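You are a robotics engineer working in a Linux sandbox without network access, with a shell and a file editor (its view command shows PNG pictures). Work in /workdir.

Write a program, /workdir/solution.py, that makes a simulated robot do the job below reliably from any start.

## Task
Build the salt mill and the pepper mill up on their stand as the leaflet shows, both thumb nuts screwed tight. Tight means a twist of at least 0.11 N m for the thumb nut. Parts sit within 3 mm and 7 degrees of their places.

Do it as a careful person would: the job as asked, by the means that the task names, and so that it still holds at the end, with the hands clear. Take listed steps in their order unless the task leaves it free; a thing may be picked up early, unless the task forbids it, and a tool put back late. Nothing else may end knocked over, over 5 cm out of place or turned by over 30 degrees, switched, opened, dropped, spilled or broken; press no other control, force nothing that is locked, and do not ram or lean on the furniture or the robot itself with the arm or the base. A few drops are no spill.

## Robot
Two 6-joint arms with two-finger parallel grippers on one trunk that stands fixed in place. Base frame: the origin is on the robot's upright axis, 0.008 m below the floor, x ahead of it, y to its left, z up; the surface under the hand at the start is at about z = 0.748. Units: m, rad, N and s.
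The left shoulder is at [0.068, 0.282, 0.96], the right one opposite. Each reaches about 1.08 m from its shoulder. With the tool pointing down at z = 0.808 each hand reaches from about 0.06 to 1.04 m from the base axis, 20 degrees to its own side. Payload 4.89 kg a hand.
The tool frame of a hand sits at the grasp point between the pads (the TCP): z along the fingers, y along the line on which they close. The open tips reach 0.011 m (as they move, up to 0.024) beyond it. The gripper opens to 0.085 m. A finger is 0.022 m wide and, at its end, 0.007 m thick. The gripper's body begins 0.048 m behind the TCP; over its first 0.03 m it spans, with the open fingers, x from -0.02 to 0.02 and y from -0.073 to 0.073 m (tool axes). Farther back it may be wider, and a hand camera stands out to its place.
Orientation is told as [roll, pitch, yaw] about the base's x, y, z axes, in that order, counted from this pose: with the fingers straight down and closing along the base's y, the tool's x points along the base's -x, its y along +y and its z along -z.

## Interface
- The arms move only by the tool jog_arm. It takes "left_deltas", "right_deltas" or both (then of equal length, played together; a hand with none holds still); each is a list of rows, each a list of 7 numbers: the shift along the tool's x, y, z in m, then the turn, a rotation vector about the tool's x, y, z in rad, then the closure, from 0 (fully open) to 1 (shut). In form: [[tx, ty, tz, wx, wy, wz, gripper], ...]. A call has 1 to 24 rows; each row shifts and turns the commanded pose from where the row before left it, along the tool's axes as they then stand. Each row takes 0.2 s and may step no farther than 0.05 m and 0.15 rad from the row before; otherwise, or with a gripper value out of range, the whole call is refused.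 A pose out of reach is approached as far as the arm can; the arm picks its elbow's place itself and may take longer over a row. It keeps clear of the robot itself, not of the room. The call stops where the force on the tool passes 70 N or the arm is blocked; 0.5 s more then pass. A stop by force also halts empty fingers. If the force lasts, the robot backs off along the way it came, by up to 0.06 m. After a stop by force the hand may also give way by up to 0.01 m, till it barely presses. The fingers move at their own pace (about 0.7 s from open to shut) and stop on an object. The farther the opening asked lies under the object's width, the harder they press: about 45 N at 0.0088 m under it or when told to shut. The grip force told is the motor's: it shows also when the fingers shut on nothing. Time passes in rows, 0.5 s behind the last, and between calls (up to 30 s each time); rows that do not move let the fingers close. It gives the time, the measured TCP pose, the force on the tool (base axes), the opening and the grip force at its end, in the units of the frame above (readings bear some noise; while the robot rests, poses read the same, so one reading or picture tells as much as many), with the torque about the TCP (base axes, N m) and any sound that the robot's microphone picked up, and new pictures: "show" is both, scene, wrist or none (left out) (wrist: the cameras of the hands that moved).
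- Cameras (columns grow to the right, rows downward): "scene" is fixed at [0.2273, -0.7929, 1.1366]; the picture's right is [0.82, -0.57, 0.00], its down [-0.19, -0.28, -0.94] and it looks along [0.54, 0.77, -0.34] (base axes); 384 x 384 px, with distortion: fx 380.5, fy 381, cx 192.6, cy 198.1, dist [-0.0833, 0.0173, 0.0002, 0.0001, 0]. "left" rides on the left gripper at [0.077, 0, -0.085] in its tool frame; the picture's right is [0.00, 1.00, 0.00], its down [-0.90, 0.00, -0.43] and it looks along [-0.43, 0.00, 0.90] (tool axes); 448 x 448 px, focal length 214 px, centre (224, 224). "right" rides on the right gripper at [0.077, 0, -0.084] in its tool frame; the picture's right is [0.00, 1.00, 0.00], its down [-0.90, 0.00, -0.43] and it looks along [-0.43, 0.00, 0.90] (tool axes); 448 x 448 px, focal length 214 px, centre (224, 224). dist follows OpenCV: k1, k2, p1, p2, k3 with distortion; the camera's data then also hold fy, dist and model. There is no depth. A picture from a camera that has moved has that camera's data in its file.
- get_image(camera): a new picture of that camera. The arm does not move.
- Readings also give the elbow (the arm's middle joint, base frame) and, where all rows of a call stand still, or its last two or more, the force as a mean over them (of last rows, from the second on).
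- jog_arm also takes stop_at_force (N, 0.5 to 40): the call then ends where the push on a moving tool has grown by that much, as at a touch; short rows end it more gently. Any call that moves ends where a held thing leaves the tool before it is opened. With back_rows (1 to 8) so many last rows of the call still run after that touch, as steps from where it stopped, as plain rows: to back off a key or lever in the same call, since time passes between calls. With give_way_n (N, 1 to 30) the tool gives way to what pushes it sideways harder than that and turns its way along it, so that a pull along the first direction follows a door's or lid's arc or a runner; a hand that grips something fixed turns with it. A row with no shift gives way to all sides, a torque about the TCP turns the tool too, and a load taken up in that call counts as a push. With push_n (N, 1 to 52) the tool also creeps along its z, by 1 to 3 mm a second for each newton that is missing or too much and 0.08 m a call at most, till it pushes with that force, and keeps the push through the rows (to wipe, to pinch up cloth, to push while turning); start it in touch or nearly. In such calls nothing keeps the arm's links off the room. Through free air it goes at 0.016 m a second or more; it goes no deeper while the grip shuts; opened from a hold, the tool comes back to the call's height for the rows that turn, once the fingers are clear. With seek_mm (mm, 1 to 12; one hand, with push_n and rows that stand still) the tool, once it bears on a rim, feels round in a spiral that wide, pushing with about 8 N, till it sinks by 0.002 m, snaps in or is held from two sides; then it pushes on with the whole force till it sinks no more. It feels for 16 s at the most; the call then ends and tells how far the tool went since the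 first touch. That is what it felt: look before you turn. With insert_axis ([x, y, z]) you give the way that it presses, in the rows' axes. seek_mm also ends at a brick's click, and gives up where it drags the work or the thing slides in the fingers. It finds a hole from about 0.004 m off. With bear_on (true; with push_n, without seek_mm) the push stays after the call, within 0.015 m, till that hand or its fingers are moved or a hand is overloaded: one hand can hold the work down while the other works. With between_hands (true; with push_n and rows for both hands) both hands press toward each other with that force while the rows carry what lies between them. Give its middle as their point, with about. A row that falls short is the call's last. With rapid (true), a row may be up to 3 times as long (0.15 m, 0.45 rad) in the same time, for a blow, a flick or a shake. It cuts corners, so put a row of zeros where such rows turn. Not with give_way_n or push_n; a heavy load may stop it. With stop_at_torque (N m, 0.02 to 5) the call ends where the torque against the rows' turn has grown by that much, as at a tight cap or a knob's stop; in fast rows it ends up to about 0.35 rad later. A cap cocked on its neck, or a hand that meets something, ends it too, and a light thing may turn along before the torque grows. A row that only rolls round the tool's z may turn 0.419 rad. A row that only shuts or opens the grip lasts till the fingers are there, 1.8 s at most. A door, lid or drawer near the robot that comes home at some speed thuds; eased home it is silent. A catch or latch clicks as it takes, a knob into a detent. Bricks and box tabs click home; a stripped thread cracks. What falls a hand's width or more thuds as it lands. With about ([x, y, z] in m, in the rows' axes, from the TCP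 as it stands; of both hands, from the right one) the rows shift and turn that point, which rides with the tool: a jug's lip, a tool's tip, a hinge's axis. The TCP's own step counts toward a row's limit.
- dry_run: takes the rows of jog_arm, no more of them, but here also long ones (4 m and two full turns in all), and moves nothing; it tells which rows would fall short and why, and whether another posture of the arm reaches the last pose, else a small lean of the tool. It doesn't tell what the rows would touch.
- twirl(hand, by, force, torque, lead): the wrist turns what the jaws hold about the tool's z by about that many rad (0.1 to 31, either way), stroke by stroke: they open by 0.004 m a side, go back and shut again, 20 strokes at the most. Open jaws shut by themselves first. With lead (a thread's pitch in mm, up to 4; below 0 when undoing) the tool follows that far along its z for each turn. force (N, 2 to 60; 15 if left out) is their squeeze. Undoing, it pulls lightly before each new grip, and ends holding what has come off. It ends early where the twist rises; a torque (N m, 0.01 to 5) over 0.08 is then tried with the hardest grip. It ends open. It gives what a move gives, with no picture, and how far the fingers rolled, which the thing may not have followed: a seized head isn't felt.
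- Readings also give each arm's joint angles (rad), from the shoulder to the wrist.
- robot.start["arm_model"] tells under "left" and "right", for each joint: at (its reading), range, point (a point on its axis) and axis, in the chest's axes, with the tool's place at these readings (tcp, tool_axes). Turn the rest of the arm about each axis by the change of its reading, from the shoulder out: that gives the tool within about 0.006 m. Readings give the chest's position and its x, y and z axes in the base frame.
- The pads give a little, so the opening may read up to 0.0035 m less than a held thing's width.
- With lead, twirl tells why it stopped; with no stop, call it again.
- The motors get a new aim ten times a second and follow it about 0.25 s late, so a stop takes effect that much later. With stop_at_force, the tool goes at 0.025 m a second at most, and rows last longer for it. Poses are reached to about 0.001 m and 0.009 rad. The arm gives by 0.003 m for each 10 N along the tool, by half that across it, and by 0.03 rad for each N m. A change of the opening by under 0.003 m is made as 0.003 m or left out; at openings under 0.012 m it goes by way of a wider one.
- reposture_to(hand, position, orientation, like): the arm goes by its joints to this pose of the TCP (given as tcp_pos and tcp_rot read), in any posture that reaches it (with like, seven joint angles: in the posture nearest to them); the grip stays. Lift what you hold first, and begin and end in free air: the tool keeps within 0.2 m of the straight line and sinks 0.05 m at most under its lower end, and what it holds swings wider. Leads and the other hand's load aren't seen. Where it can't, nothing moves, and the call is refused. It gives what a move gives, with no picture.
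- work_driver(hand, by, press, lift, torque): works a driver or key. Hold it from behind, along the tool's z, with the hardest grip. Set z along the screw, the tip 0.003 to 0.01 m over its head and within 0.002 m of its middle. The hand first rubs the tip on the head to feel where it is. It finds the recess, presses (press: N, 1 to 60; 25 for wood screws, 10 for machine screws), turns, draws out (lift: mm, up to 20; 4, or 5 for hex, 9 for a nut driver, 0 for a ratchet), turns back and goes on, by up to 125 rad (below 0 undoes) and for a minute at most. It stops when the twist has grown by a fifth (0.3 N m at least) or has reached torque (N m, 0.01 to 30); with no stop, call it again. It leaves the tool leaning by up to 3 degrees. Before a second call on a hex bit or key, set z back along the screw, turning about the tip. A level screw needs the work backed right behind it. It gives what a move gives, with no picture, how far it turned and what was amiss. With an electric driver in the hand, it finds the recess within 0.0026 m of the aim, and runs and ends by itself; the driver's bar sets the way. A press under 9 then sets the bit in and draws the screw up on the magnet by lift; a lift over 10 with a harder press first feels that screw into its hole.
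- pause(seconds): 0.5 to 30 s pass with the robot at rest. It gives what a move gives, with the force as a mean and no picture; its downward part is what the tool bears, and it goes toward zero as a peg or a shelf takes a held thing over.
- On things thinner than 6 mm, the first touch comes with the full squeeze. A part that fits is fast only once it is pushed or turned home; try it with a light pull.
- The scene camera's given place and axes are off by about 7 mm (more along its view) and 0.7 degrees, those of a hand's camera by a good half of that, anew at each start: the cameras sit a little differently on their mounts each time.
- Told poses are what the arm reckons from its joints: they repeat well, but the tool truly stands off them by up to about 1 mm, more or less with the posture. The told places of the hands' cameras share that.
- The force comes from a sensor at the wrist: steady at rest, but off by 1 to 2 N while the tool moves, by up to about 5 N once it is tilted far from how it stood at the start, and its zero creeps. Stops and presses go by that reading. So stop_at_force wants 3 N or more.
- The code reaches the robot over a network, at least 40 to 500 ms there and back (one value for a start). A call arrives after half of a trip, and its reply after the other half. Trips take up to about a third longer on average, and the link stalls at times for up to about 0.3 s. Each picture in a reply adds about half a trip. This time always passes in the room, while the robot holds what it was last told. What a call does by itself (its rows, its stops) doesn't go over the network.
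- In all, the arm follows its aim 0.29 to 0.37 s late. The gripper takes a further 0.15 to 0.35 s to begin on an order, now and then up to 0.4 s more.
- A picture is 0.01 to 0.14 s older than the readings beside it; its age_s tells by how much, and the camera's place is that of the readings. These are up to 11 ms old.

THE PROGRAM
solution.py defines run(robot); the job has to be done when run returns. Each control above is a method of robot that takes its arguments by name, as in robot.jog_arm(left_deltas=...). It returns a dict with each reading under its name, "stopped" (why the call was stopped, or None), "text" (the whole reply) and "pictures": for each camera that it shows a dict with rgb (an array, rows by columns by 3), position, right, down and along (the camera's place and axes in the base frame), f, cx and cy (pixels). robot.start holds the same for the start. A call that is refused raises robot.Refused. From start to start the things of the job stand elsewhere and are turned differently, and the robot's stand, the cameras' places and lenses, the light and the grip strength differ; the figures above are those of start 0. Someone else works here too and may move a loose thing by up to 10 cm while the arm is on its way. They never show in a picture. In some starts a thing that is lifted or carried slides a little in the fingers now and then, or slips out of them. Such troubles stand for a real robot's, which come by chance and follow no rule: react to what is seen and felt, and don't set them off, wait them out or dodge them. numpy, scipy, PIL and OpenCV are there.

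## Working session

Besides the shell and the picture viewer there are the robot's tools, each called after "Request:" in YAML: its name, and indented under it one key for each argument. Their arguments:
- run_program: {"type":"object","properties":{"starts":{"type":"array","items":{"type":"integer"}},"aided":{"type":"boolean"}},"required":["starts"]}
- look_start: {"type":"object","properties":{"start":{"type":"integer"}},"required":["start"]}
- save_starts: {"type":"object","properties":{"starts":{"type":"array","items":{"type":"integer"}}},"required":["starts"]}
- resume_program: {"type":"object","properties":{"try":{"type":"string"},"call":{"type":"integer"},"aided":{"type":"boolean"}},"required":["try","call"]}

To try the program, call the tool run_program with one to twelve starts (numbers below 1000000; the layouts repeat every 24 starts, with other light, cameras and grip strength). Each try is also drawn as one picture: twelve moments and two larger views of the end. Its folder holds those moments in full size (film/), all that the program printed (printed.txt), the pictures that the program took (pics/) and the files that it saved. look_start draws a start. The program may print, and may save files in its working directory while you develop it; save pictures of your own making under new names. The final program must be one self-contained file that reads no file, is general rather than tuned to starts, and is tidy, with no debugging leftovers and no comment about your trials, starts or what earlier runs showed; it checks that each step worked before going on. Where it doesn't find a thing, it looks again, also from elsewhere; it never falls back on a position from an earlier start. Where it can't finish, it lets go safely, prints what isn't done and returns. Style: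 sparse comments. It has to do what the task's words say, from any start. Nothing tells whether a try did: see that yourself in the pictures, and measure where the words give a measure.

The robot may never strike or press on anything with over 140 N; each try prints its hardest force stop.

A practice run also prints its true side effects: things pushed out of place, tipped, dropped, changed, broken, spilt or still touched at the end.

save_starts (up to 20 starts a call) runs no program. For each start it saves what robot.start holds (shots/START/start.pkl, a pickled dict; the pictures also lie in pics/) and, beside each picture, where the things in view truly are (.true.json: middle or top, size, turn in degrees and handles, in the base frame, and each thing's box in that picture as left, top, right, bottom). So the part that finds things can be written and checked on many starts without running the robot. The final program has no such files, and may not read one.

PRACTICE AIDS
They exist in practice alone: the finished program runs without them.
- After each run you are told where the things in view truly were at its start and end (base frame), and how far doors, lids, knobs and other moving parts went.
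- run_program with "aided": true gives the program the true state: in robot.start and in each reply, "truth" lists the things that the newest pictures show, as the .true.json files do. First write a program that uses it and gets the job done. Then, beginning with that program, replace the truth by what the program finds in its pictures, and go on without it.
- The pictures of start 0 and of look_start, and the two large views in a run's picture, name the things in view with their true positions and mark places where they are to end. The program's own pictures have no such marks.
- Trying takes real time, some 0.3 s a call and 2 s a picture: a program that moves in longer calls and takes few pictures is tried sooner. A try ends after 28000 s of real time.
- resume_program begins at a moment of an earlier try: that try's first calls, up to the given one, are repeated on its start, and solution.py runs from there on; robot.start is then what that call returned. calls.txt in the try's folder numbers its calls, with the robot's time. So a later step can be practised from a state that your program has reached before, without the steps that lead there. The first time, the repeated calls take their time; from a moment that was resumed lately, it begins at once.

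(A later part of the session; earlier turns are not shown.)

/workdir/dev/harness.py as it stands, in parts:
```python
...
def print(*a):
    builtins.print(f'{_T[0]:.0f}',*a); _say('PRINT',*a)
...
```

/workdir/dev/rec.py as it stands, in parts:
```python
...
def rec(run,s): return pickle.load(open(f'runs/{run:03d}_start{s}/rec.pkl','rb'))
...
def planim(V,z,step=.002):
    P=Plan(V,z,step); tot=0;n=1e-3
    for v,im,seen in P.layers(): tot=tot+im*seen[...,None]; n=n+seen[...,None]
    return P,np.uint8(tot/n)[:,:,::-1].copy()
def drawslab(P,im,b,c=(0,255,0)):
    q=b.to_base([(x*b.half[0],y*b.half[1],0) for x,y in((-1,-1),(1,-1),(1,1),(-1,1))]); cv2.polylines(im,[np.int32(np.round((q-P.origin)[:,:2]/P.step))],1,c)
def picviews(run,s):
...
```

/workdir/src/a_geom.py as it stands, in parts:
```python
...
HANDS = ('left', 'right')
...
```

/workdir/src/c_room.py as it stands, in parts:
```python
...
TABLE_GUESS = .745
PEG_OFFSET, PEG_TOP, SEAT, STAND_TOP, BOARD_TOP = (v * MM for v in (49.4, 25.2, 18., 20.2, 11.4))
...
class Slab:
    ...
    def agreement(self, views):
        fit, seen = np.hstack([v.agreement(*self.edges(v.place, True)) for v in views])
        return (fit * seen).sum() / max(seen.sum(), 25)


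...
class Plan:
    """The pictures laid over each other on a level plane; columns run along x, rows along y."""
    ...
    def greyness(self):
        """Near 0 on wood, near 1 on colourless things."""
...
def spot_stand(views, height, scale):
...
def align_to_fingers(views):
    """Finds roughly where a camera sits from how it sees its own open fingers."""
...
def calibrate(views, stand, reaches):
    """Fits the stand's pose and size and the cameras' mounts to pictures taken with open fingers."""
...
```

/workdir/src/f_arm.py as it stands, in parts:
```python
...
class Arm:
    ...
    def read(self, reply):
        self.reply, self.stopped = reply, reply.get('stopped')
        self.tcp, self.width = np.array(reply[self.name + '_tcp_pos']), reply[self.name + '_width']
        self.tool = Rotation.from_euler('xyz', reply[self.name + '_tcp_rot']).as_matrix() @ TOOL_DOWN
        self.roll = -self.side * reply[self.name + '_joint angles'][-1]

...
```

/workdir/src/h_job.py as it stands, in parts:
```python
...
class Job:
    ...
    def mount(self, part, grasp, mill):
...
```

Request:
run_program:
  starts: [75,76,78,79,80,81,82,84,86,87,88,90]

```text
start 75: the program ran to its end; ended at 1320 s after 546 calls; force stops 0; side effects: none; picture: runs/021_start75/film.png
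truly, at the start (base frame, m): slate mill stand middle [0.759, -0.02, 0.753], turned -82.0 degrees; white burr shaft middle [0.776, 0.27, 0.822], turned -79.0 degrees; white burr ring middle [0.764, -0.244, 0.761], turned 69.0 degrees; coil spring middle [0.606, 0.22, 0.762], turned -125.0 degrees; red bush middle [0.848, 0.105, 0.745], turned -162.0 degrees; pale mill body middle [0.897, 0.311, 0.764], turned 108.0 degrees; black shaft guide middle [0.688, 0.407, 0.747], turned -117.0 degrees; pale mill head middle [0.688, -0.367, 0.763], turned 86.0 degrees; grey burr shaft middle [0.886, -0.233, 0.822], turned -76.0 degrees; grey burr ring middle [0.674, 0.276, 0.761], turned -4.0 degrees; coil spring middle [0.91, -0.101, 0.75], turned 53.0 degrees; red bush middle [0.877, 0.038, 0.745], turned 155.0 degrees; dark mill body middle [0.97, -0.286, 0.784], turned -87.0 degrees; black shaft guide middle [0.887, -0.378, 0.753], turned 97.0 degrees; dark mill head middle [0.617, 0.007, 0.757], turned 171.0 degrees; thumb nut middle [0.551, 0.26, 0.75], turned -80.0 degrees
truly, at the end (base frame, m): slate mill stand middle [0.759, -0.02, 0.753], turned -82.0 degrees; white burr ring middle [0.751, 0.032, 0.768], turned 86.0 degrees; pale mill body middle [0.751, 0.032, 0.807], turned 7.0 degrees; pale mill head middle [0.752, 0.032, 0.87], turned 127.0 degrees; dark mill body middle [0.766, -0.072, 0.807], turned -72.0 degrees; dark mill head middle [0.766, -0.072, 0.87], turned -171.0 degrees; thumb nut middle [0.767, -0.072, 0.897], turned 162.0 degrees; thumb nut middle [0.751, 0.032, 0.897], turned -167.0 degrees
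1024 pepper nut: the nut slipped out of the fingers
1320 Both mills are built and their nuts are tight.

start 76: the program ran to its end; ended at 1136 s after 460 calls; force stops 0; side effects: none; picture: runs/021_start76/film.png
truly, at the start (base frame, m): slate mill stand middle [0.703, -0.114, 0.76], turned 178.0 degrees; white burr shaft middle [0.819, 0.161, 0.826], turned -114.0 degrees; white burr ring middle [0.653, -0.301, 0.768], turned -101.0 degrees; coil spring middle [0.675, 0.148, 0.769], turned 131.0 degrees; red bush middle [0.717, 0.013, 0.752], turned 78.0 degrees; pale mill body middle [0.887, 0.228, 0.801], turned 172.0 degrees; black shaft guide middle [0.71, 0.358, 0.757], turned 71.0 degrees; pale mill head middle [0.794, -0.26, 0.773], turned 49.0 degrees; grey burr shaft middle [0.734, -0.319, 0.826], turned -101.0 degrees; grey burr ring middle [0.734, 0.214, 0.768], turned 158.0 degrees; coil spring middle [0.627, -0.222, 0.769], turned 148.0 degrees; red bush middle [0.439, -0.285, 0.752], turned 95.0 degrees; dark mill body middle [0.549, -0.356, 0.801], turned 152.0 degrees; black shaft guide middle [0.478, -0.356, 0.754], turned 11.0 degrees; dark mill head middle [0.822, 0.309, 0.771], turned -96.0 degrees; thumb nut middle [0.539, 0.014, 0.756], turned 91.0 degrees
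truly, at the end (base frame, m): slate mill stand middle [0.703, -0.114, 0.76], turned 178.0 degrees; pale mill body middle [0.754, -0.116, 0.812], turned 173.0 degrees; pale mill head middle [0.753, -0.115, 0.872], turned 90.0 degrees; grey burr ring middle [0.653, -0.112, 0.775], turned 143.0 degrees; dark mill body middle [0.653, -0.113, 0.812], turned -177.0 degrees; dark mill head middle [0.654, -0.112, 0.872], turned -129.0 degrees; thumb nut middle [0.754, -0.116, 0.898], turned 22.0 degrees; thumb nut middle [0.653, -0.112, 0.898], turned 139.0 degrees; right mill board middle [0.656, -0.314, 0.757], turned -101.0 degrees
1136 Both mills are built and their nuts are tight.

start 78: the program ran to its end; ended at 3532 s after 2130 calls; force stops 0; side effects: none; picture: runs/021_start78/film.png
truly, at the start (base frame, m): slate mill stand middle [0.657, -0.017, 0.761], turned -87.0 degrees; white burr shaft middle [0.732, 0.226, 0.835], turned -87.0 degrees; white burr ring middle [0.647, -0.271, 0.77], turned -164.0 degrees; coil spring middle [0.569, 0.064, 0.758], turned 54.0 degrees; red bush middle [0.504, 0.027, 0.752], turned 33.0 degrees; pale mill body middle [0.468, 0.239, 0.794], turned 64.0 degrees; black shaft guide middle [0.8, 0.245, 0.754], turned 136.0 degrees; pale mill head middle [0.826, -0.337, 0.772], turned 20.0 degrees; grey burr shaft middle [0.755, -0.252, 0.835], turned -87.0 degrees; grey burr ring middle [0.693, 0.283, 0.77], turned 178.0 degrees; coil spring middle [0.711, -0.151, 0.771], turned 90.0 degrees; red bush middle [0.482, -0.286, 0.752], turned -47.0 degrees; dark mill body middle [0.553, -0.302, 0.807], turned 85.0 degrees; black shaft guide middle [0.527, -0.226, 0.762], turned -73.0 degrees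; dark mill head middle [0.669, 0.399, 0.765], turned -112.0 degrees; thumb nut middle [0.724, 0.121, 0.769], turned -62.0 degrees
truly, at the end (base frame, m): slate mill stand middle [0.657, -0.017, 0.761], turned -87.0 degrees; white burr shaft middle [0.722, 0.061, 0.773], turned -55.0 degrees; white burr ring middle [0.474, -0.079, 0.757], turned 153.0 degrees; coil spring middle [0.569, 0.064, 0.758], turned 54.0 degrees; red bush middle [0.504, 0.027, 0.752], turned 33.0 degrees; pale mill body middle [0.468, 0.239, 0.794], turned 64.0 degrees; black shaft guide middle [0.8, 0.245, 0.754], turned 136.0 degrees; pale mill head middle [0.826, -0.337, 0.772], turned 20.0 degrees; grey burr shaft middle [0.629, -0.131, 0.773], turned -10.0 degrees; grey burr ring middle [0.693, 0.283, 0.77], turned 178.0 degrees; coil spring middle [0.711, -0.151, 0.771], turned 90.0 degrees; red bush middle [0.482, -0.286, 0.752], turned -47.0 degrees; dark mill body middle [0.553, -0.302, 0.807], turned 85.0 degrees; black shaft guide middle [0.527, -0.226, 0.762], turned -73.0 degrees; dark mill head middle [0.669, 0.399, 0.765], turned -112.0 degrees; thumb nut middle [0.724, 0.121, 0.769], turned -62.0 degrees
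218 salt shaft: the shaft did not go on
359 salt shaft: the shaft did not go on
565 salt shaft: the shaft found no peg
757 salt shaft: the shaft did not go on
963 salt shaft: the shaft found no peg
1564 salt ring: the ring did not go on
1716 salt ring: the ring did not go on
1862 salt ring: the ring did not go on
2007 salt ring: the ring did not go on
2144 salt ring: the ring did not go on
2298 salt ring: the ring did not go on
2436 salt ring: the ring did not go on
2586 salt ring: the ring did not go on
2726 salt ring: the ring did not go on
2882 salt ring: the ring did not go on
3026 salt ring: the ring did not go on
3086 salt ring: the ring is not where it was seen
3204 salt ring: the ring did not go on
3336 salt ring: the ring did not go on
3478 salt ring: the ring did not go on
3527 salt ring: the ring is not where it was seen
3527 Trouble: the ring of the salt mill could not be fitted
3532 Not done: salt ring, pepper ring, salt spring, pepper spring, salt bush, pepper bush, salt body, pepper body, salt guide, pepper guide, salt head, pepper head, salt nut, pepper nut

start 79: the program ran to its end; ended at 1652 s after 658 calls; force stops 0; side effects: none; picture: runs/021_start79/film.png
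truly, at the start (base frame, m): slate mill stand middle [0.771, -0.005, 0.761], turned -77.0 degrees; white burr shaft middle [0.812, 0.24, 0.833], turned -78.0 degrees; white burr ring middle [0.819, -0.31, 0.77], turned 112.0 degrees; coil spring middle [0.886, 0.113, 0.759], turned 148.0 degrees; red bush middle [0.637, -0.087, 0.753], turned 123.0 degrees; pale mill body middle [0.653, 0.015, 0.793], turned 148.0 degrees; black shaft guide middle [0.866, 0.317, 0.755], turned 140.0 degrees; pale mill head middle [0.906, -0.39, 0.772], turned -57.0 degrees; grey burr shaft middle [0.889, -0.231, 0.833], turned -63.0 degrees; grey burr ring middle [0.742, 0.281, 0.77], turned 25.0 degrees; coil spring middle [0.839, -0.143, 0.771], turned 67.0 degrees; red bush middle [0.86, 0.013, 0.753], turned -97.0 degrees; dark mill body middle [0.929, -0.31, 0.806], turned -63.0 degrees; black shaft guide middle [0.797, -0.187, 0.768], turned -119.0 degrees; dark mill head middle [0.609, 0.34, 0.775], turned 72.0 degrees; thumb nut middle [0.712, 0.387, 0.757], turned -162.0 degrees
truly, at the end (base frame, m): slate mill stand middle [0.771, -0.005, 0.761], turned -77.0 degrees; pale mill body middle [0.758, 0.048, 0.817], turned 118.0 degrees; pale mill head middle [0.759, 0.048, 0.881], turned -14.0 degrees; grey burr ring middle [0.783, -0.057, 0.777], turned 10.0 degrees; dark mill body middle [0.783, -0.057, 0.817], turned -35.0 degrees; dark mill head middle [0.784, -0.058, 0.881], turned 30.0 degrees; thumb nut middle [0.784, -0.058, 0.909], turned -167.0 degrees; thumb nut middle [0.759, 0.047, 0.909], turned 29.0 degrees
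180 pepper shaft: the shaft slipped out of the fingers
381 salt spring: the spring slipped out of the fingers
700 pepper body: the body slipped out of the fingers
1331 pepper nut: the nut slipped out of the fingers
1652 Both mills are built and their nuts are tight.

start 80: the program ran to its end; ended at 1301 s after 528 calls; force stops 0; side effects: none; picture: runs/021_start80/film.png
truly, at the start (base frame, m): slate mill stand middle [0.688, -0.033, 0.764], turned -87.0 degrees; white burr shaft middle [0.734, 0.211, 0.837], turned -84.0 degrees; white burr ring middle [0.724, -0.288, 0.773], turned -83.0 degrees; coil spring middle [0.769, 0.091, 0.762], turned 149.0 degrees; red bush middle [0.591, 0.15, 0.769], turned -138.0 degrees; pale mill body middle [0.742, 0.43, 0.775], turned -168.0 degrees; black shaft guide middle [0.471, 0.271, 0.758], turned 63.0 degrees; pale mill head middle [0.618, -0.239, 0.781], turned -65.0 degrees; grey burr shaft middle [0.804, -0.278, 0.837], turned -83.0 degrees; grey burr ring middle [0.649, 0.155, 0.773], turned -94.0 degrees; coil spring middle [0.516, -0.042, 0.762], turned -163.0 degrees; red bush middle [0.481, -0.002, 0.756], turned 167.0 degrees; dark mill body middle [0.883, -0.355, 0.797], turned -13.0 degrees; black shaft guide middle [0.619, -0.355, 0.771], turned 156.0 degrees; dark mill head middle [0.564, 0.294, 0.781], turned -17.0 degrees; thumb nut middle [0.808, 0.129, 0.762], turned -76.0 degrees
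truly, at the end (base frame, m): slate mill stand middle [0.688, -0.033, 0.764], turned -87.0 degrees; white burr ring middle [0.686, 0.022, 0.781], turned 157.0 degrees; pale mill body middle [0.685, 0.021, 0.821], turned 150.0 degrees; pale mill head middle [0.686, 0.021, 0.887], turned -51.0 degrees; grey burr ring middle [0.691, -0.089, 0.781], turned -60.0 degrees; dark mill body middle [0.691, -0.088, 0.821], turned 4.0 degrees; dark mill head middle [0.69, -0.088, 0.887], turned -44.0 degrees; thumb nut middle [0.691, -0.089, 0.915], turned -53.0 degrees; thumb nut middle [0.685, 0.022, 0.915], turned -86.0 degrees
  return _methods._mean(a, axis=axis, dtype=dtype,
  ret = um.true_divide(
45 Trouble: stopped in row 11 (left hand): the arm was blocked; the commanded pose is now the measured one
46 Trouble: stopped in row 3 (left hand): the arm was blocked; the commanded pose is now the measured one
387 pepper spring: the spring is not where it was seen
1301 Both mills are built and their nuts are tight.

start 81: the program ran to its end; ended at 1219 s after 467 calls; force stops 0; side effects: none; picture: runs/021_start81/film.png
truly, at the start (base frame, m): slate mill stand middle [0.767, 0.01, 0.751], turned 167.0 degrees; white burr shaft middle [0.856, 0.265, 0.816], turned -85.0 degrees; white burr ring middle [0.866, -0.191, 0.759], turned -51.0 degrees; coil spring middle [0.725, 0.381, 0.748], turned 124.0 degrees; red bush middle [0.782, 0.444, 0.743], turned -125.0 degrees; pale mill body middle [0.783, 0.36, 0.791], turned 41.0 degrees; black shaft guide middle [0.666, 0.325, 0.756], turned 7.0 degrees; pale mill head middle [0.689, -0.247, 0.754], turned 143.0 degrees; grey burr shaft middle [0.938, -0.182, 0.816], turned -77.0 degrees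; grey burr ring middle [0.776, 0.255, 0.759], turned -85.0 degrees; coil spring middle [0.841, -0.276, 0.76], turned -1.0 degrees; red bush middle [0.722, -0.18, 0.743], turned 50.0 degrees; dark mill body middle [1.024, -0.3, 0.78], turned -169.0 degrees; black shaft guide middle [0.9, -0.322, 0.751], turned -38.0 degrees; dark mill head middle [0.687, 0.14, 0.761], turned 167.0 degrees; thumb nut middle [0.87, 0.354, 0.758], turned -59.0 degrees
truly, at the end (base frame, m): slate mill stand middle [0.767, 0.01, 0.751], turned 167.0 degrees; white burr ring middle [0.815, -0.002, 0.765], turned 102.0 degrees; pale mill body middle [0.815, -0.002, 0.802], turned 132.0 degrees; pale mill head middle [0.815, -0.002, 0.86], turned 158.0 degrees; dark mill body middle [0.719, 0.021, 0.802], turned -138.0 degrees; dark mill head middle [0.719, 0.021, 0.86], turned 151.0 degrees; thumb nut middle [0.718, 0.021, 0.886], turned 57.0 degrees; thumb nut middle [0.815, -0.002, 0.886], turned -170.0 degrees
357 pepper spring: the spring is not where it was seen
1219 Both mills are built and their nuts are tight.

start 82: the program ran to its end; ended at 1334 s after 514 calls; force stops 0; side effects: none; picture: runs/021_start82/film.png
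truly, at the start (base frame, m): slate mill stand middle [0.689, -0.035, 0.751], turned -76.0 degrees; white burr shaft middle [0.781, 0.205, 0.824], turned -97.0 degrees; white burr ring middle [0.616, -0.276, 0.76], turned -97.0 degrees; coil spring middle [0.812, 0.011, 0.748], turned 158.0 degrees; red bush middle [0.637, 0.343, 0.755], turned -63.0 degrees; pale mill body middle [0.699, 0.436, 0.762], turned -97.0 degrees; black shaft guide middle [0.879, 0.295, 0.744], turned -134.0 degrees; pale mill head middle [0.572, -0.361, 0.768], turned 51.0 degrees; grey burr shaft middle [0.706, -0.288, 0.824], turned -97.0 degrees; grey burr ring middle [0.647, 0.249, 0.76], turned -87.0 degrees; coil spring middle [0.78, -0.205, 0.748], turned -42.0 degrees; red bush middle [0.569, 0.023, 0.742], turned 99.0 degrees; dark mill body middle [0.501, -0.244, 0.796], turned 153.0 degrees; black shaft guide middle [0.505, -0.024, 0.744], turned 0.0 degrees; dark mill head middle [0.56, 0.347, 0.762], turned 74.0 degrees; thumb nut middle [0.8, 0.05, 0.749], turned -81.0 degrees
truly, at the end (base frame, m): slate mill stand middle [0.689, -0.035, 0.751], turned -76.0 degrees; pale mill body middle [0.676, 0.018, 0.808], turned -12.0 degrees; pale mill head middle [0.676, 0.018, 0.873], turned 99.0 degrees; grey burr ring middle [0.702, -0.088, 0.767], turned -116.0 degrees; dark mill body middle [0.702, -0.089, 0.808], turned 168.0 degrees; dark mill head middle [0.703, -0.089, 0.873], turned 56.0 degrees; thumb nut middle [0.703, -0.088, 0.902], turned 143.0 degrees; thumb nut middle [0.676, 0.019, 0.902], turned 154.0 degrees; right mill board middle [0.62, -0.289, 0.748], turned -97.0 degrees
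1334 Both mills are built and their nuts are tight.

start 84: the program ran to its end; ended at 1412 s after 454 calls; force stops 0; side effects: none; picture: runs/021_start84/film.png
truly, at the start (base frame, m): slate mill stand middle [0.714, -0.064, 0.758], turned 164.0 degrees; white burr shaft middle [0.85, 0.154, 0.829], turned -94.0 degrees; white burr ring middle [0.698, -0.314, 0.766], turned -87.0 degrees; coil spring middle [0.843, -0.169, 0.755], turned 92.0 degrees; red bush middle [0.811, 0.372, 0.749], turned -35.0 degrees; pale mill body middle [0.831, 0.091, 0.802], turned -154.0 degrees; black shaft guide middle [0.68, 0.341, 0.751], turned -51.0 degrees; pale mill head middle [0.804, -0.467, 0.762], turned -137.0 degrees; grey burr shaft middle [0.786, -0.311, 0.829], turned -87.0 degrees; grey burr ring middle [0.805, 0.218, 0.766], turned 107.0 degrees; coil spring middle [0.725, -0.25, 0.767], turned 26.0 degrees; red bush middle [0.818, -0.237, 0.762], turned -40.0 degrees; dark mill body middle [0.756, -0.39, 0.802], turned -174.0 degrees; black shaft guide middle [0.664, -0.199, 0.759], turned 20.0 degrees; dark mill head middle [0.66, 0.125, 0.774], turned -26.0 degrees; thumb nut middle [0.917, 0.257, 0.753], turned 149.0 degrees
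truly, at the end (base frame, m): slate mill stand middle [0.714, -0.064, 0.758], turned 164.0 degrees; white burr ring middle [0.766, -0.079, 0.774], turned -42.0 degrees; pale mill body middle [0.767, -0.08, 0.813], turned -167.0 degrees; pale mill head middle [0.766, -0.079, 0.877], turned -105.0 degrees; grey burr shaft middle [0.662, -0.049, 0.836], turned -114.0 degrees; grey burr ring middle [0.662, -0.048, 0.774], turned 93.0 degrees; dark mill body middle [0.662, -0.049, 0.813], turned -143.0 degrees; dark mill head middle [0.662, -0.049, 0.877], turned -36.0 degrees; thumb nut middle [0.766, -0.079, 0.905], turned -16.0 degrees; thumb nut middle [0.662, -0.049, 0.905], turned -168.0 degrees
806 pepper head: the head slipped out of the fingers
1411 Both mills are built and their nuts are tight.

start 86: the program ran to its end; ended at 1159 s after 457 calls; force stops 0; side effects: none; picture: runs/021_start86/film.png
truly, at the start (base frame, m): slate mill stand middle [0.653, -0.004, 0.756], turned 73.0 degrees; white burr shaft middle [0.79, 0.232, 0.822], turned -96.0 degrees; white burr ring middle [0.656, -0.237, 0.765], turned 83.0 degrees; coil spring middle [0.618, 0.151, 0.766], turned -162.0 degrees; red bush middle [0.772, -0.024, 0.749], turned -8.0 degrees; pale mill body middle [0.895, 0.299, 0.786], turned 101.0 degrees; black shaft guide middle [0.709, 0.392, 0.751], turned -172.0 degrees; pale mill head middle [0.641, -0.416, 0.767], turned 37.0 degrees; grey burr shaft middle [0.75, -0.276, 0.822], turned -90.0 degrees; grey burr ring middle [0.708, 0.238, 0.765], turned -96.0 degrees; coil spring middle [0.846, -0.361, 0.754], turned 74.0 degrees; red bush middle [0.79, -0.085, 0.749], turned 26.0 degrees; dark mill body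 middle [0.729, -0.376, 0.797], turned -126.0 degrees; black shaft guide middle [0.547, -0.222, 0.757], turned -178.0 degrees; dark mill head middle [0.817, 0.077, 0.76], turned 7.0 degrees; thumb nut middle [0.609, -0.292, 0.764], turned 101.0 degrees
truly, at the end (base frame, m): slate mill stand middle [0.653, -0.004, 0.756], turned 73.0 degrees; pale mill body middle [0.639, -0.051, 0.808], turned 73.0 degrees; pale mill head middle [0.638, -0.052, 0.868], turned 77.0 degrees; dark mill body middle [0.667, 0.044, 0.808], turned -94.0 degrees; dark mill head middle [0.667, 0.044, 0.868], turned 12.0 degrees; thumb nut middle [0.638, -0.052, 0.893], turned 100.0 degrees; thumb nut middle [0.667, 0.044, 0.893], turned 37.0 degrees
684 pepper head: the head is not where it was seen
955 pepper nut: the nut is not where it was seen
1159 Both mills are built and their nuts are tight.

start 87: the program ran to its end; ended at 1186 s after 487 calls; force stops 0; side effects: none; picture: runs/021_start87/film.png
truly, at the start (base frame, m): slate mill stand middle [0.673, 0.102, 0.743], turned -147.0 degrees; white burr shaft middle [0.704, 0.327, 0.808], turned -91.0 degrees; white burr ring middle [0.662, -0.128, 0.751], turned -86.0 degrees; coil spring middle [0.74, 0.404, 0.752], turned -20.0 degrees; red bush middle [0.554, 0.242, 0.747], turned -67.0 degrees; pale mill body middle [0.524, 0.428, 0.783], turned 106.0 degrees; black shaft guide middle [0.792, 0.369, 0.737], turned 163.0 degrees; pale mill head middle [0.652, -0.061, 0.758], turned 111.0 degrees; grey burr shaft middle [0.742, -0.124, 0.808], turned -86.0 degrees; grey burr ring middle [0.58, 0.318, 0.751], turned -95.0 degrees; coil spring middle [0.607, -0.159, 0.752], turned -54.0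 degrees; red bush middle [0.651, -0.279, 0.735], turned 173.0 degrees; dark mill body middle [0.828, -0.256, 0.753], turned 61.0 degrees; black shaft guide middle [0.57, -0.053, 0.748], turned -131.0 degrees; dark mill head middle [0.619, 0.529, 0.747], turned 113.0 degrees; thumb nut middle [0.669, 0.2, 0.739], turned -142.0 degrees
truly, at the end (base frame, m): slate mill stand middle [0.673, 0.102, 0.743], turned -147.0 degrees; white burr ring middle [0.715, 0.129, 0.757], turned -143.0 degrees; pale mill body middle [0.715, 0.128, 0.793], turned 78.0 degrees; pale mill head middle [0.714, 0.129, 0.852], turned 138.0 degrees; dark mill body middle [0.632, 0.075, 0.793], turned 18.0 degrees; dark mill head middle [0.632, 0.074, 0.852], turned 70.0 degrees; thumb nut middle [0.714, 0.129, 0.877], turned -98.0 degrees; thumb nut middle [0.632, 0.075, 0.877], turned -22.0 degrees; left mill board middle [0.628, 0.339, 0.74], turned -91.0 degrees
191 salt ring: the ring is not where it was seen
1186 Both mills are built and their nuts are tight.

start 88: the program ran to its end; ended at 1231 s after 504 calls; force stops 0; side effects: none; picture: runs/021_start88/film.png
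truly, at the start (base frame, m): slate mill stand middle [0.729, -0.006, 0.759], turned 74.0 degrees; white burr shaft middle [0.85, 0.214, 0.822], turned -103.0 degrees; white burr ring middle [0.655, -0.225, 0.767], turned -12.0 degrees; coil spring middle [0.582, 0.013, 0.756], turned -1.0 degrees; red bush middle [0.712, 0.127, 0.751], turned -94.0 degrees; pale mill body middle [0.834, 0.019, 0.768], turned -167.0 degrees; black shaft guide middle [0.951, 0.271, 0.753], turned -23.0 degrees; pale mill head middle [0.638, -0.402, 0.762], turned -23.0 degrees; grey burr shaft middle [0.726, -0.287, 0.822], turned -114.0 degrees; grey burr ring middle [0.773, 0.229, 0.767], turned -103.0 degrees; coil spring middle [0.517, -0.262, 0.751], turned 69.0 degrees; red bush middle [0.798, -0.067, 0.751], turned 121.0 degrees; dark mill body middle [0.776, -0.399, 0.768], turned 65.0 degrees; black shaft guide middle [0.533, -0.217, 0.753], turned 6.0 degrees; dark mill head middle [0.65, 0.364, 0.762], turned -7.0 degrees; thumb nut middle [0.662, 0.276, 0.755], turned 23.0 degrees
truly, at the end (base frame, m): slate mill stand middle [0.729, -0.006, 0.759], turned 74.0 degrees; pale mill body middle [0.717, -0.052, 0.808], turned -104.0 degrees; pale mill head middle [0.717, -0.052, 0.866], turned 8.0 degrees; dark mill body middle [0.743, 0.04, 0.808], turned 166.0 degrees; dark mill head middle [0.742, 0.04, 0.866], turned -51.0 degrees; thumb nut middle [0.743, 0.04, 0.89], turned -28.0 degrees; thumb nut middle [0.716, -0.052, 0.89], turned 27.0 degrees
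196 salt ring: the ring is not where it was seen
1230 Both mills are built and their nuts are tight.

start 90: the program ran to its end; ended at 1421 s after 587 calls; force stops 0; side effects: none; picture: runs/021_start90/film.png
truly, at the start (base frame, m): slate mill stand middle [0.695, -0.071, 0.758], turned -166.0 degrees; white burr shaft middle [0.746, 0.219, 0.825], turned -81.0 degrees; white burr ring middle [0.726, -0.28, 0.766], turned -154.0 degrees; coil spring middle [0.79, 0.262, 0.75], turned -78.0 degrees; red bush middle [0.504, -0.072, 0.75], turned 180.0 degrees; pale mill body middle [0.829, 0.275, 0.787], turned 111.0 degrees; black shaft guide middle [0.716, 0.384, 0.752], turned 9.0 degrees; pale mill head middle [0.602, -0.374, 0.761], turned 129.0 degrees; grey burr shaft middle [0.816, -0.256, 0.825], turned -81.0 degrees; grey burr ring middle [0.664, 0.203, 0.766], turned -81.0 degrees; coil spring middle [0.778, 0.073, 0.755], turned 176.0 degrees; red bush middle [0.498, -0.287, 0.75], turned -35.0 degrees; dark mill body middle [0.932, -0.345, 0.769], turned -107.0 degrees; black shaft guide middle [0.67, -0.201, 0.763], turned -99.0 degrees; dark mill head middle [0.518, 0.309, 0.768], turned 56.0 degrees; thumb nut middle [0.608, 0.056, 0.753], turned -175.0 degrees
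truly, at the end (base frame, m): slate mill stand middle [0.695, -0.071, 0.758], turned -166.0 degrees; white burr ring middle [0.745, -0.058, 0.773], turned -138.0 degrees; pale mill body middle [0.746, -0.058, 0.81], turned 95.0 degrees; pale mill head middle [0.745, -0.058, 0.871], turned 161.0 degrees; dark mill body middle [0.645, -0.082, 0.81], turned 74.0 degrees; dark mill head middle [0.646, -0.083, 0.871], turned 22.0 degrees; thumb nut middle [0.745, -0.058, 0.897], turned 105.0 degrees; thumb nut middle [0.646, -0.083, 0.897], turned -10.0 degrees
1421 Both mills are built and their nuts are tight.
```

```bash
cd /workdir && grep -v "cand\|examine" runs/021_start78/log.txt | cut -c1-220 | head -120
```

```text
91 survey [656.6  -6.6 765.4] 273.8 1.126 2 16 [176.2 -37.7 -22.7] 0.22
91 FIT shaft salt call 54
124   pick left lean 0 tilt 0.0 merit 1.99 held [-0.   0.  63.9]
146   gripped w -0.1
148   hold shaft[652.   49.5 880.3] tilt0 r0.88 b0.46  slide-0.0 st0.35
154     touch 5.7 [ 0.5 -0.8  8.8]
157     touch 5.6 [ 0.4 -0.6  8.7]
162     touch 5.7 [-1.6  1.1  8.8]
166     touch 5.5 [0.8 0.4 8.6]
172     touch 5.8 [-0.9 -1.3  8.9]
176     touch 5.5 [ 2.5 -1.2  8.6]
183     touch 5.8 [-2.   1.3  8.9]
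188     touch 5.7 [0.8 0.6 8.8]
192     touch 5.6 [-1.5 -0.8  8.7]
197     touch 5.6 [ 1.  -1.6  8.7]
203     touch 5.4 [0.1 1.7 8.5]
210     touch 5.6 [0.6 2.4 8.7]
215     touch 5.3 [-0.6 -2.5  8.4]
218 PRINT salt shaft: the shaft did not go on
218   put_down
227     touch 3.5 [-142.6   -5.1  -20.7]
249   stand [653.9  -1.6 765.4] 273.26992865826924
249 FIT shaft salt call 135
263   pick left lean 0 tilt 0.0 merit 2.23 held [ 0.   0.  63.9]
280   gripped w -0.1
282   hold shaft[651.9  53.4 879.8] tilt0 r0.95 b0.61  slide-0.0 st0.44
289     touch 5.8 [ 0.1 -0.3  8.9]
293     touch 5.7 [ 0.8 -1.6  8.8]
299     touch 5.9 [-0.6  1.   9. ]
303     touch 5.9 [1.3 0.3 9. ]
307     touch 5.8 [-1.2 -1.1  8.9]
311     touch 5.9 [ 1.3 -1.7  9. ]
317     touch 11.4 [-0.9  2.1  3.4]
324     touch 11.0 [ 2.8 -1.1  3. ]
330     touch 11.3 [-1.  -0.   3.3]
337     touch 11.1 [-0.3 -1.3  3.1]
342     touch 11.3 [0.9 1.2 3.3]
349     touch 11.2 [2.2 0.5 3.2]
356     touch 11.1 [-2.  -1.2  3.1]
359 PRINT salt shaft: the shaft did not go on
359   put_down
366     touch 4.5 [-182.7  -25.1  -19.8]
391   stand [654.3  -1.2 765.4] 272.78525181588316
391 FIT shaft salt call 222
404   pick left lean 0 tilt 0.0 merit 2.23 held [-0.   0.  63.9]
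416   gripped w -0.1
419   hold shaft[652.1  55.7 880.6] tilt1 r1.02 b0.62  slide-0.0 st0.48
426     touch 6.4 [0.6 0.1 8.9]
430     touch 6.3 [-0.1 -0.2  8.8]
434     touch 6.3 [0.  0.  8.8]
443     touch 6.4 [-0.8 -0.2  8.9]
448     touch 6.3 [-0.1 -0.   8.8]
456     touch 6.2 [0.6 0.5 8.7]
462     touch 6.4 [ 0.1 -0.3  8.9]
467     touch 6.3 [0.2 0.4 8.8]
473     touch 6.2 [0.7 1.  8.7]
479     touch 6.3 [0.4 0.  8.8]
485     touch 6.2 [-0.3  0.4  8.7]
489     touch 6.2 [-0.6  0.6  8.7]
496     touch 6.4 [ 0.8 -0.3  8.9]
500     touch 6.4 [-0.1  0.1  8.9]
504     touch 6.2 [-0.1  0.2  8.7]
511     touch 6.2 [0.1 0.5 8.7]
519     touch 6.4 [0.1 0.6 8.9]
523     touch 6.2 [ 0.6 -0.3  8.7]
528     touch 6.0 [ 0.5 -0.3  8.5]
533     touch 6.4 [-0.2 -0.3  8.9]
540     touch 6.3 [ 0.2 -0.8  8.8]
548     touch 6.1 [0.6 0.1 8.6]
556     touch 6.3 [-0.4 -0.4  8.8]
563     touch 6.1 [-0.1  0.7  8.6]
565 PRINT salt shaft: the shaft found no peg
565   put_down
573     touch 4.0 [-182.8  -25.3  -20.3]
595   stand [656.1   0.6 765.4] 272.8384033517911
595 FIT shaft salt call 357
605   pick left lean 0 tilt 0.0 merit 2.23 held [ 0.  -0.  63.9]
617   gripped w -0.1
619   hold shaft[654.2  57.2 879.7] tilt0 r1.02 b0.66  slide-0.0 st0.47
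623     touch 6.4 [ 0.  -0.3  8.9]
628     touch 6.5 [-0.2 -0.6  9. ]
636     touch 6.4 [-0.  -0.6  8.9]
642     touch 6.4 [ 1.1 -0.5  8.9]
650     touch 6.4 [-0.2 -0.8  8.9]
663     touch 6.5 [-0.5 -0.1  9. ]
666   hold shaft[654.1  56.2 879.4] tilt0 r1.02 b0.66  slide-0.0 st0.37
674     touch 5.9 [-0.6 -0.2  9. ]
677     touch 5.6 [-0.6 -0.2  8.7]
684     touch 11.5 [0.6 0.6 3.5]
692     touch 11.2 [ 0.5 -0.6  3.2]
700     touch 11.4 [-0.5  0.2  3.4]
708     touch 11.3 [-1.1 -0.4  3.3]
716     touch 11.5 [2.1 0.7 3.5]
722     touch 11.4 [-1.2 -1.1  3.4]
730     touch 11.9 [0.6 2.1 3.9]
737     touch 12.0 [-1.1  0.2  4. ]
742     touch 11.6 [ 1.9 -0.7  3.6]
749     touch 11.5 [ 0.1 -2.3  3.5]
754     touch 0.5 [-1.1  1.8  3.6]
757 PRINT salt shaft: the shaft did not go on
757   put_down
764     touch 4.7 [-181.9  -25.2  -19.6]
785   stand [656.   -0.6 765.4] 272.9929627169452
785 FIT shaft salt call 486
796   pick left lean 0 tilt 0.0 merit 2.23 held [ 0.   0.  63.9]
808   gripped w -0.1
811   hold shaft[653.9  54.3 880.4] tilt0 r1.00 b0.60  slide-0.0 st0.40
818     touch 6.2 [0.3 0.6 8.7]
823     touch 6.1 [0.4 0.  8.6]
829     touch 6.1 [0.2 0.1 8.6]
836     touch 6.1 [0.4 0.1 8.6]
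841     touch 6.2 [0.3 0.1 8.7]
850     touch 6.2 [ 1.  -0.4  8.7]
856     touch 6.3 [ 0.  -0.3  8.8]
862     touch 6.1 [ 0.4 -0.5  8.6]
870     touch 6.3 [-0.2  0.1  8.8]
875     touch 6.1 [-0.2 -0.2  8.6]
881     touch 6.1 [-0.5 -0.4  8.6]
886     touch 6.1 [0.3 0.  8.6]
894     touch 6.2 [-0.1 -0.9  8.7]
```

```bash
cd /workdir && head -30 runs/021_start80/log.txt | cut -c1-260; head -70 runs/021_start80/calls.txt | cut -c1-160
```

```text
45   STOP 35 stopped in row 11 (left hand): the arm was blocked; the commanded pose is now the measured one
45 PRINT Trouble: stopped in row 11 (left hand): the arm was blocked; the commanded pose is now the measured one
46   STOP 36 stopped in row 3 (left hand): the arm was blocked; the commanded pose is now the measured one
46 PRINT Trouble: stopped in row 3 (left hand): the arm was blocked; the commanded pose is now the measured one
136   cand shaft 26 [((803, -278), 1.12), ((734, 211), 0.87), ((759, 26), 0.06), ((739, -128), -0.22), ((617, 84), -0.42)]
136   cand ring 26 [((724, -288), 0.99), ((648, 155), 0.95), ((641, 22), 0.37), ((634, -89), 0.32), ((618, -353), 0.25)]
136   cand bush 26 [((591, 149), 1.04), ((481, -2), 1.01), ((847, -345), 0.25), ((593, -184), 0.22), ((839, -268), 0.21)]
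136   cand body 26 [((882, -355), 1.02), ((741, 430), 0.86), ((642, 134), 0.33), ((691, 395), 0.3), ((723, -287), 0.29)]
136   cand guide 26 [((619, -354), 1.03), ((471, 271), 0.97), ((641, 155), 0.56), ((722, -292), 0.15), ((637, -96), 0.13)]
136   cand head 26 [((618, -239), 0.99), ((564, 294), 0.97), ((723, -288), 0.52), ((648, 155), 0.5), ((626, -352), 0.4)]
136   cand nut 26 [((759, -195), 1.03), ((811, 129), 0.69), ((515, -43), 0.49), ((640, 2), 0.43), ((732, -93), 0.34)]
136   cand spring 26 [((517, -42), 1.07), ((761, -196), 0.88), ((766, 90), 0.73), ((637, -2), 0.46), ((640, -76), 0.2)]
136 survey [688.3 -33.5 772.3] 272.8 1.121 2 16 [169.7  15.5 -22.6] 0.21
136 FIT shaft salt call 96
167   examine 2 shaft[733.9 211.1 837. ] tilt0 r1.16 b0.59 
167   pick right lean 0.2 tilt 0.2 merit 2.11 held [10.7 -0.  62.3]
182   gripped w -0.1
185   hold shaft[684.8  22.6 886.5] tilt0 r1.16 b0.59  slide-0.0 st0.90
194     touch 7.9 [-0.4 -0.7 -0.1]
194   seated [-0.4 -0.7 -0.1] [-0.4, 0.0, 1.0]
197   after shaft[685.6  21.8 844.3] tilt0 r0.88 b0.99 
197 FIT shaft pepper call 119
203   examine 2 shaft[ 804.  -278.5  837. ] tilt0 r1.00 b-0.28 
203   pick right lean 0 tilt 0.0 merit 2.23 held [ 0.  -0.  63.7]
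220   gripped w -0.1
223   hold shaft[690.5 -89.5 886.3] tilt0 r1.00 b-0.28  slide-0.0 st0.86
232     touch 8.0 [ 0.4 -0.4  0. ]
232   seated [ 0.4 -0.4  0. ] [-0.2, 0.1, 0.8]
235   after shaft[691.  -88.8 844.3] tilt0 r0.63 b-0.31 
235 FIT ring salt call 143
1 1.1 s jog_arm
2 2.4 s jog_arm
3 4.7 s jog_arm
4 7.5 s jog_arm
5 9.6 s jog_arm
6 9.7 s get_image
7 11.5 s jog_arm
8 11.6 s get_image
9 13.2 s jog_arm
10 13.4 s get_image
11 15.2 s jog_arm
12 15.3 s get_image
13 16.9 s jog_arm
14 17.0 s get_image
15 18.8 s jog_arm
16 18.9 s get_image
17 20.7 s jog_arm
18 20.9 s get_image
19 23.7 s jog_arm
20 26.2 s jog_arm
21 26.3 s get_image
22 28.1 s jog_arm
23 28.2 s get_image
24 29.8 s jog_arm
25 30.0 s get_image
26 31.8 s jog_arm
27 31.9 s get_image
28 33.5 s jog_arm
29 33.6 s get_image
30 35.4 s jog_arm
31 35.5 s get_image
32 37.3 s jog_arm
33 37.4 s get_image
34 40.2 s jog_arm
35 44.8 s jog_arm
36 45.8 s jog_arm
37 46.9 s jog_arm
38 48.1 s jog_arm
39 50.8 s jog_arm
40 52.0 s jog_arm
41 53.9 s jog_arm
42 54.0 s get_image
43 55.8 s jog_arm
44 55.9 s get_image
45 57.5 s jog_arm
46 57.6 s get_image
47 59.4 s jog_arm
48 59.5 s get_image
49 61.1 s jog_arm
50 61.2 s get_image
51 63.0 s jog_arm
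52 63.2 s get_image
53 65.0 s jog_arm
54 65.2 s get_image
55 68.0 s jog_arm
56 70.3 s jog_arm
57 70.4 s get_image
58 72.2 s jog_arm
59 72.3 s get_image
60 73.9 s jog_arm
61 74.0 s get_image
62 76.0 s jog_arm
63 76.1 s get_image
64 77.7 s jog_arm
65 77.8 s get_image
66 79.6 s jog_arm
67 79.7 s get_image
68 81.5 s jog_arm
69 81.6 s get_image
70 84.4 s jog_arm
```

View /workdir/runs/021_start78/film.png

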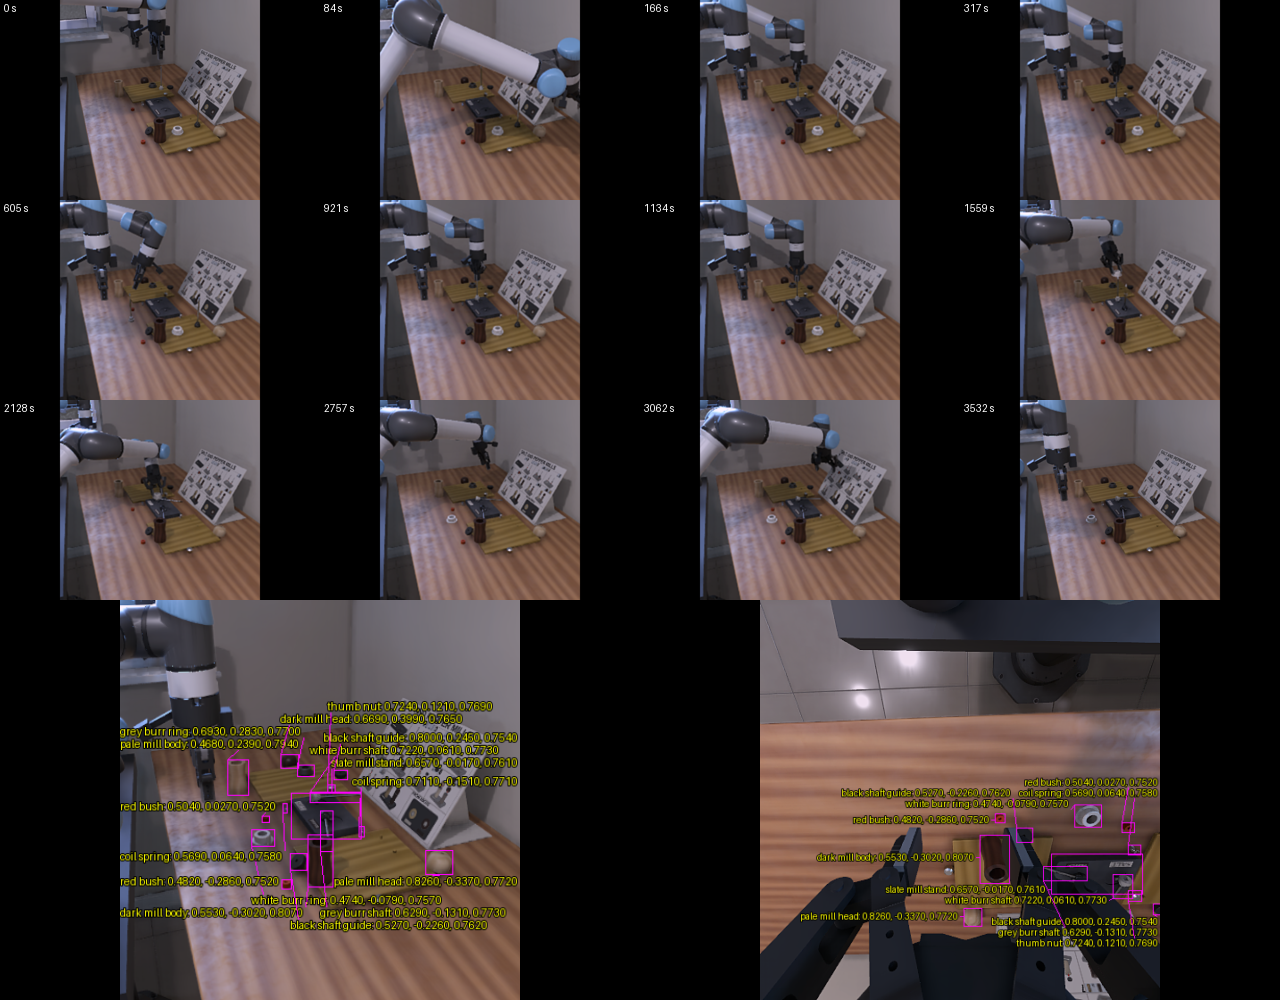

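```bash
cd /workdir && cat dev/rec.py; ls runs/021_start80/pics | head -8; ls runs/021_start80/pics | wc -l; cat runs/021_start80/pics/$(ls runs/021_start80/pics | grep json | sed -n 4p); echo; ls runs | sed 's/_start.*//' | uniq -c; du -sh runs; df -h . | tail -1
```

```text
import sys,time,os,glob,pickle; sys.path.insert(0,'dev')
exec(''.join(open(f).read() for f in sorted(glob.glob('src/*.py'))))
np.set_printoptions(suppress=True,precision=2,linewidth=170)
_c=open('dev/common.py').read(); exec(_c[_c.index('def kind_of'):_c.index('def setup')]+_c[_c.index('def crop'):_c.index('class TRoom')])
def rec(run,s): return pickle.load(open(f'runs/{run:03d}_start{s}/rec.pkl','rb'))
def starts(run): return sorted(int(f.split('start')[1][:-8]) for f in glob.glob(f'runs/{run:03d}_start*/rec.pkl'))
_M={}
def mkv(d):
    k=id(d['mount'])
    if k not in _M: _M[k]=(Mount(),d['mount']); _M[k][0].__dict__.update(d['mount'])
    v=View(dict(d,rgb=cv2.imdecode(d['png'],1)),_M[k][0],d['tcp'],d['tool'],d['width']); v.truth=d['truth']; v.t=d['t']; return v
def mkp(t):
    p=Part(*t[:4]); p.rating,p.tint,p.square=t[4:7]; return p
def mkroom(d):
    r=Room.__new__(Room); r.stand=Stand(*d['stand']); r.scale=r.stand.scale; r.table=d['table']; r.leaflet=Leaflet(*d['leaflet']); r.wall,r.front=d['wall'],d['front']; r.leftward=np.cross(r.front,UP)
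    r.boards=[Slab(*b) for b in d['boards']]; r.pins=[Slab(*b) for b in d['pins']]; r.loose=[mkp(p) for p in d['loose']]; r.mills={m:[mkp(p) for p in d['mills'][m]] for m in MILLS}; r.in_hand=[]; r.mistaken=[]; r.failed_grasps=[]; return r
def truths(views,kind):
    T={}
    for v in views:
        for t in v.truth or []:
            if kind_of(t['name'])==kind and 'stand' not in t['name']: T[tuple(np.round(np.array(t['centre'])/.004))]=t
    return list(T.values())
def planim(V,z,step=.002):
    P=Plan(V,z,step); tot=0;n=1e-3
    for v,im,seen in P.layers(): tot=tot+im*seen[...,None]; n=n+seen[...,None]
    return P,np.uint8(tot/n)[:,:,::-1].copy()
def drawslab(P,im,b,c=(0,255,0)):
    q=b.to_base([(x*b.half[0],y*b.half[1],0) for x,y in((-1,-1),(1,-1),(1,1),(-1,1))]); cv2.polylines(im,[np.int32(np.round((q-P.origin)[:,:2]/P.step))],1,c)
def picviews(run,s):
    import json; M={h:Mount() for h in HANDS}; V=[]
    for f in sorted(glob.glob(f'runs/{run:03d}_start{s}/pics/*t.png')):
        d=json.load(open(f[:-3]+'json')); h='left' if 'left' in f else 'right'
        if '/000_' in f: continue
        ax=np.array([d[k] for k in('right','down','along')]).T; tool=turn(turn_vector(ax@np.array([[0,1,0],[-.902,0,-.431],[-.431,0,.902]])))
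        V.append(View(dict(d,rgb=cv2.imread(f)[:,:,::-1].copy()),M[h],np.array(d['position'])-tool@LENS,tool,.0853)); V[-1].hand_name=h
    return V
000_left.json
000_left.png
000_right.json
000_right.png
000_scene.json
000_scene.png
007_left.json
007_left.png
288
{"position": [0.472, 0.2992, 1.1244], "right": [-0.0016, 1.0, 0.0058], "down": [0.9033, -0.0011, 0.4291], "along": [0.4291, 0.006, -0.9032], "f": 213.5, "cx": 224.0, "cy": 224.0, "age_s": 0.018}
      1 002
      1 004
      1 005
      1 006
      1 007
      1 008
      2 009
     12 010
      1 011
      1 012
      1 013
      1 014
      1 015
     12 016
     11 017
     12 018
     12 019
      1 020
     12 021
6.4G	runs
/dev/vda        252G  8.2G   73G  11% /
```

```bash
cd /workdir && export OMP_NUM_THREADS=1 && cat > dev/st1.py <<'E'
exec(open('dev/rec.py').read())
ims=[]
for s in (78,80):
    V=picviews(21,s)[:14]
    for h in HANDS: align_to_fingers([v for v in V if v.hand_name==h]); print(h,[v for v in V if v.hand_name==h][0].mount.shift*1e3)
    P,im=planim(V,TABLE_GUESS+STAND_TOP)
    st=spot_stand(V,TABLE_GUESS+STAND_TOP,1.05); print(s,st.top,np.degrees(st.yaw)); drawslab(P,im,st)
    calibrate(V,st,(12,10,8,6,4,3)); print(st.top*1e3,np.degrees(st.yaw),st.scale,st.agreement(V)); drawslab(P,im,st,(0,0,255))
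    g=Plan(V,TABLE_GUESS+STAND_TOP,.002).greyness()
    ims+=[im[:,:400],np.uint8(g[:,:400,None].repeat(3,2)*255)]
cv2.imwrite('m.png',np.hstack(ims))
E
python3 dev/st1.py
```

```text
left [ 1.6 -0.4  1.6]
right [-1.6 -2.4 -4.8]
78 [ 0.66 -0.03  0.77] 272.8191628111934
[658.31 -31.88 765.7 ] 272.72456718253693 1.1002965614007707 0.33565434692879903
left [-2.4  0.8 12.4]
right [ 1.6  2.4 -3.6]
80 [0.91 0.78 0.77] 200.62648062470961
[915.47 811.26 768.14] 185.40594499023 1.2700679129568744 0.23471346895716164
numpy/_core/fromnumeric.py:3860: RuntimeWarning: Mean of empty slice.
  return _methods._mean(a, axis=axis, dtype=dtype,
numpy/_core/_methods.py:136: RuntimeWarning: invalid value encountered in divide
  ret = um.true_divide(
```

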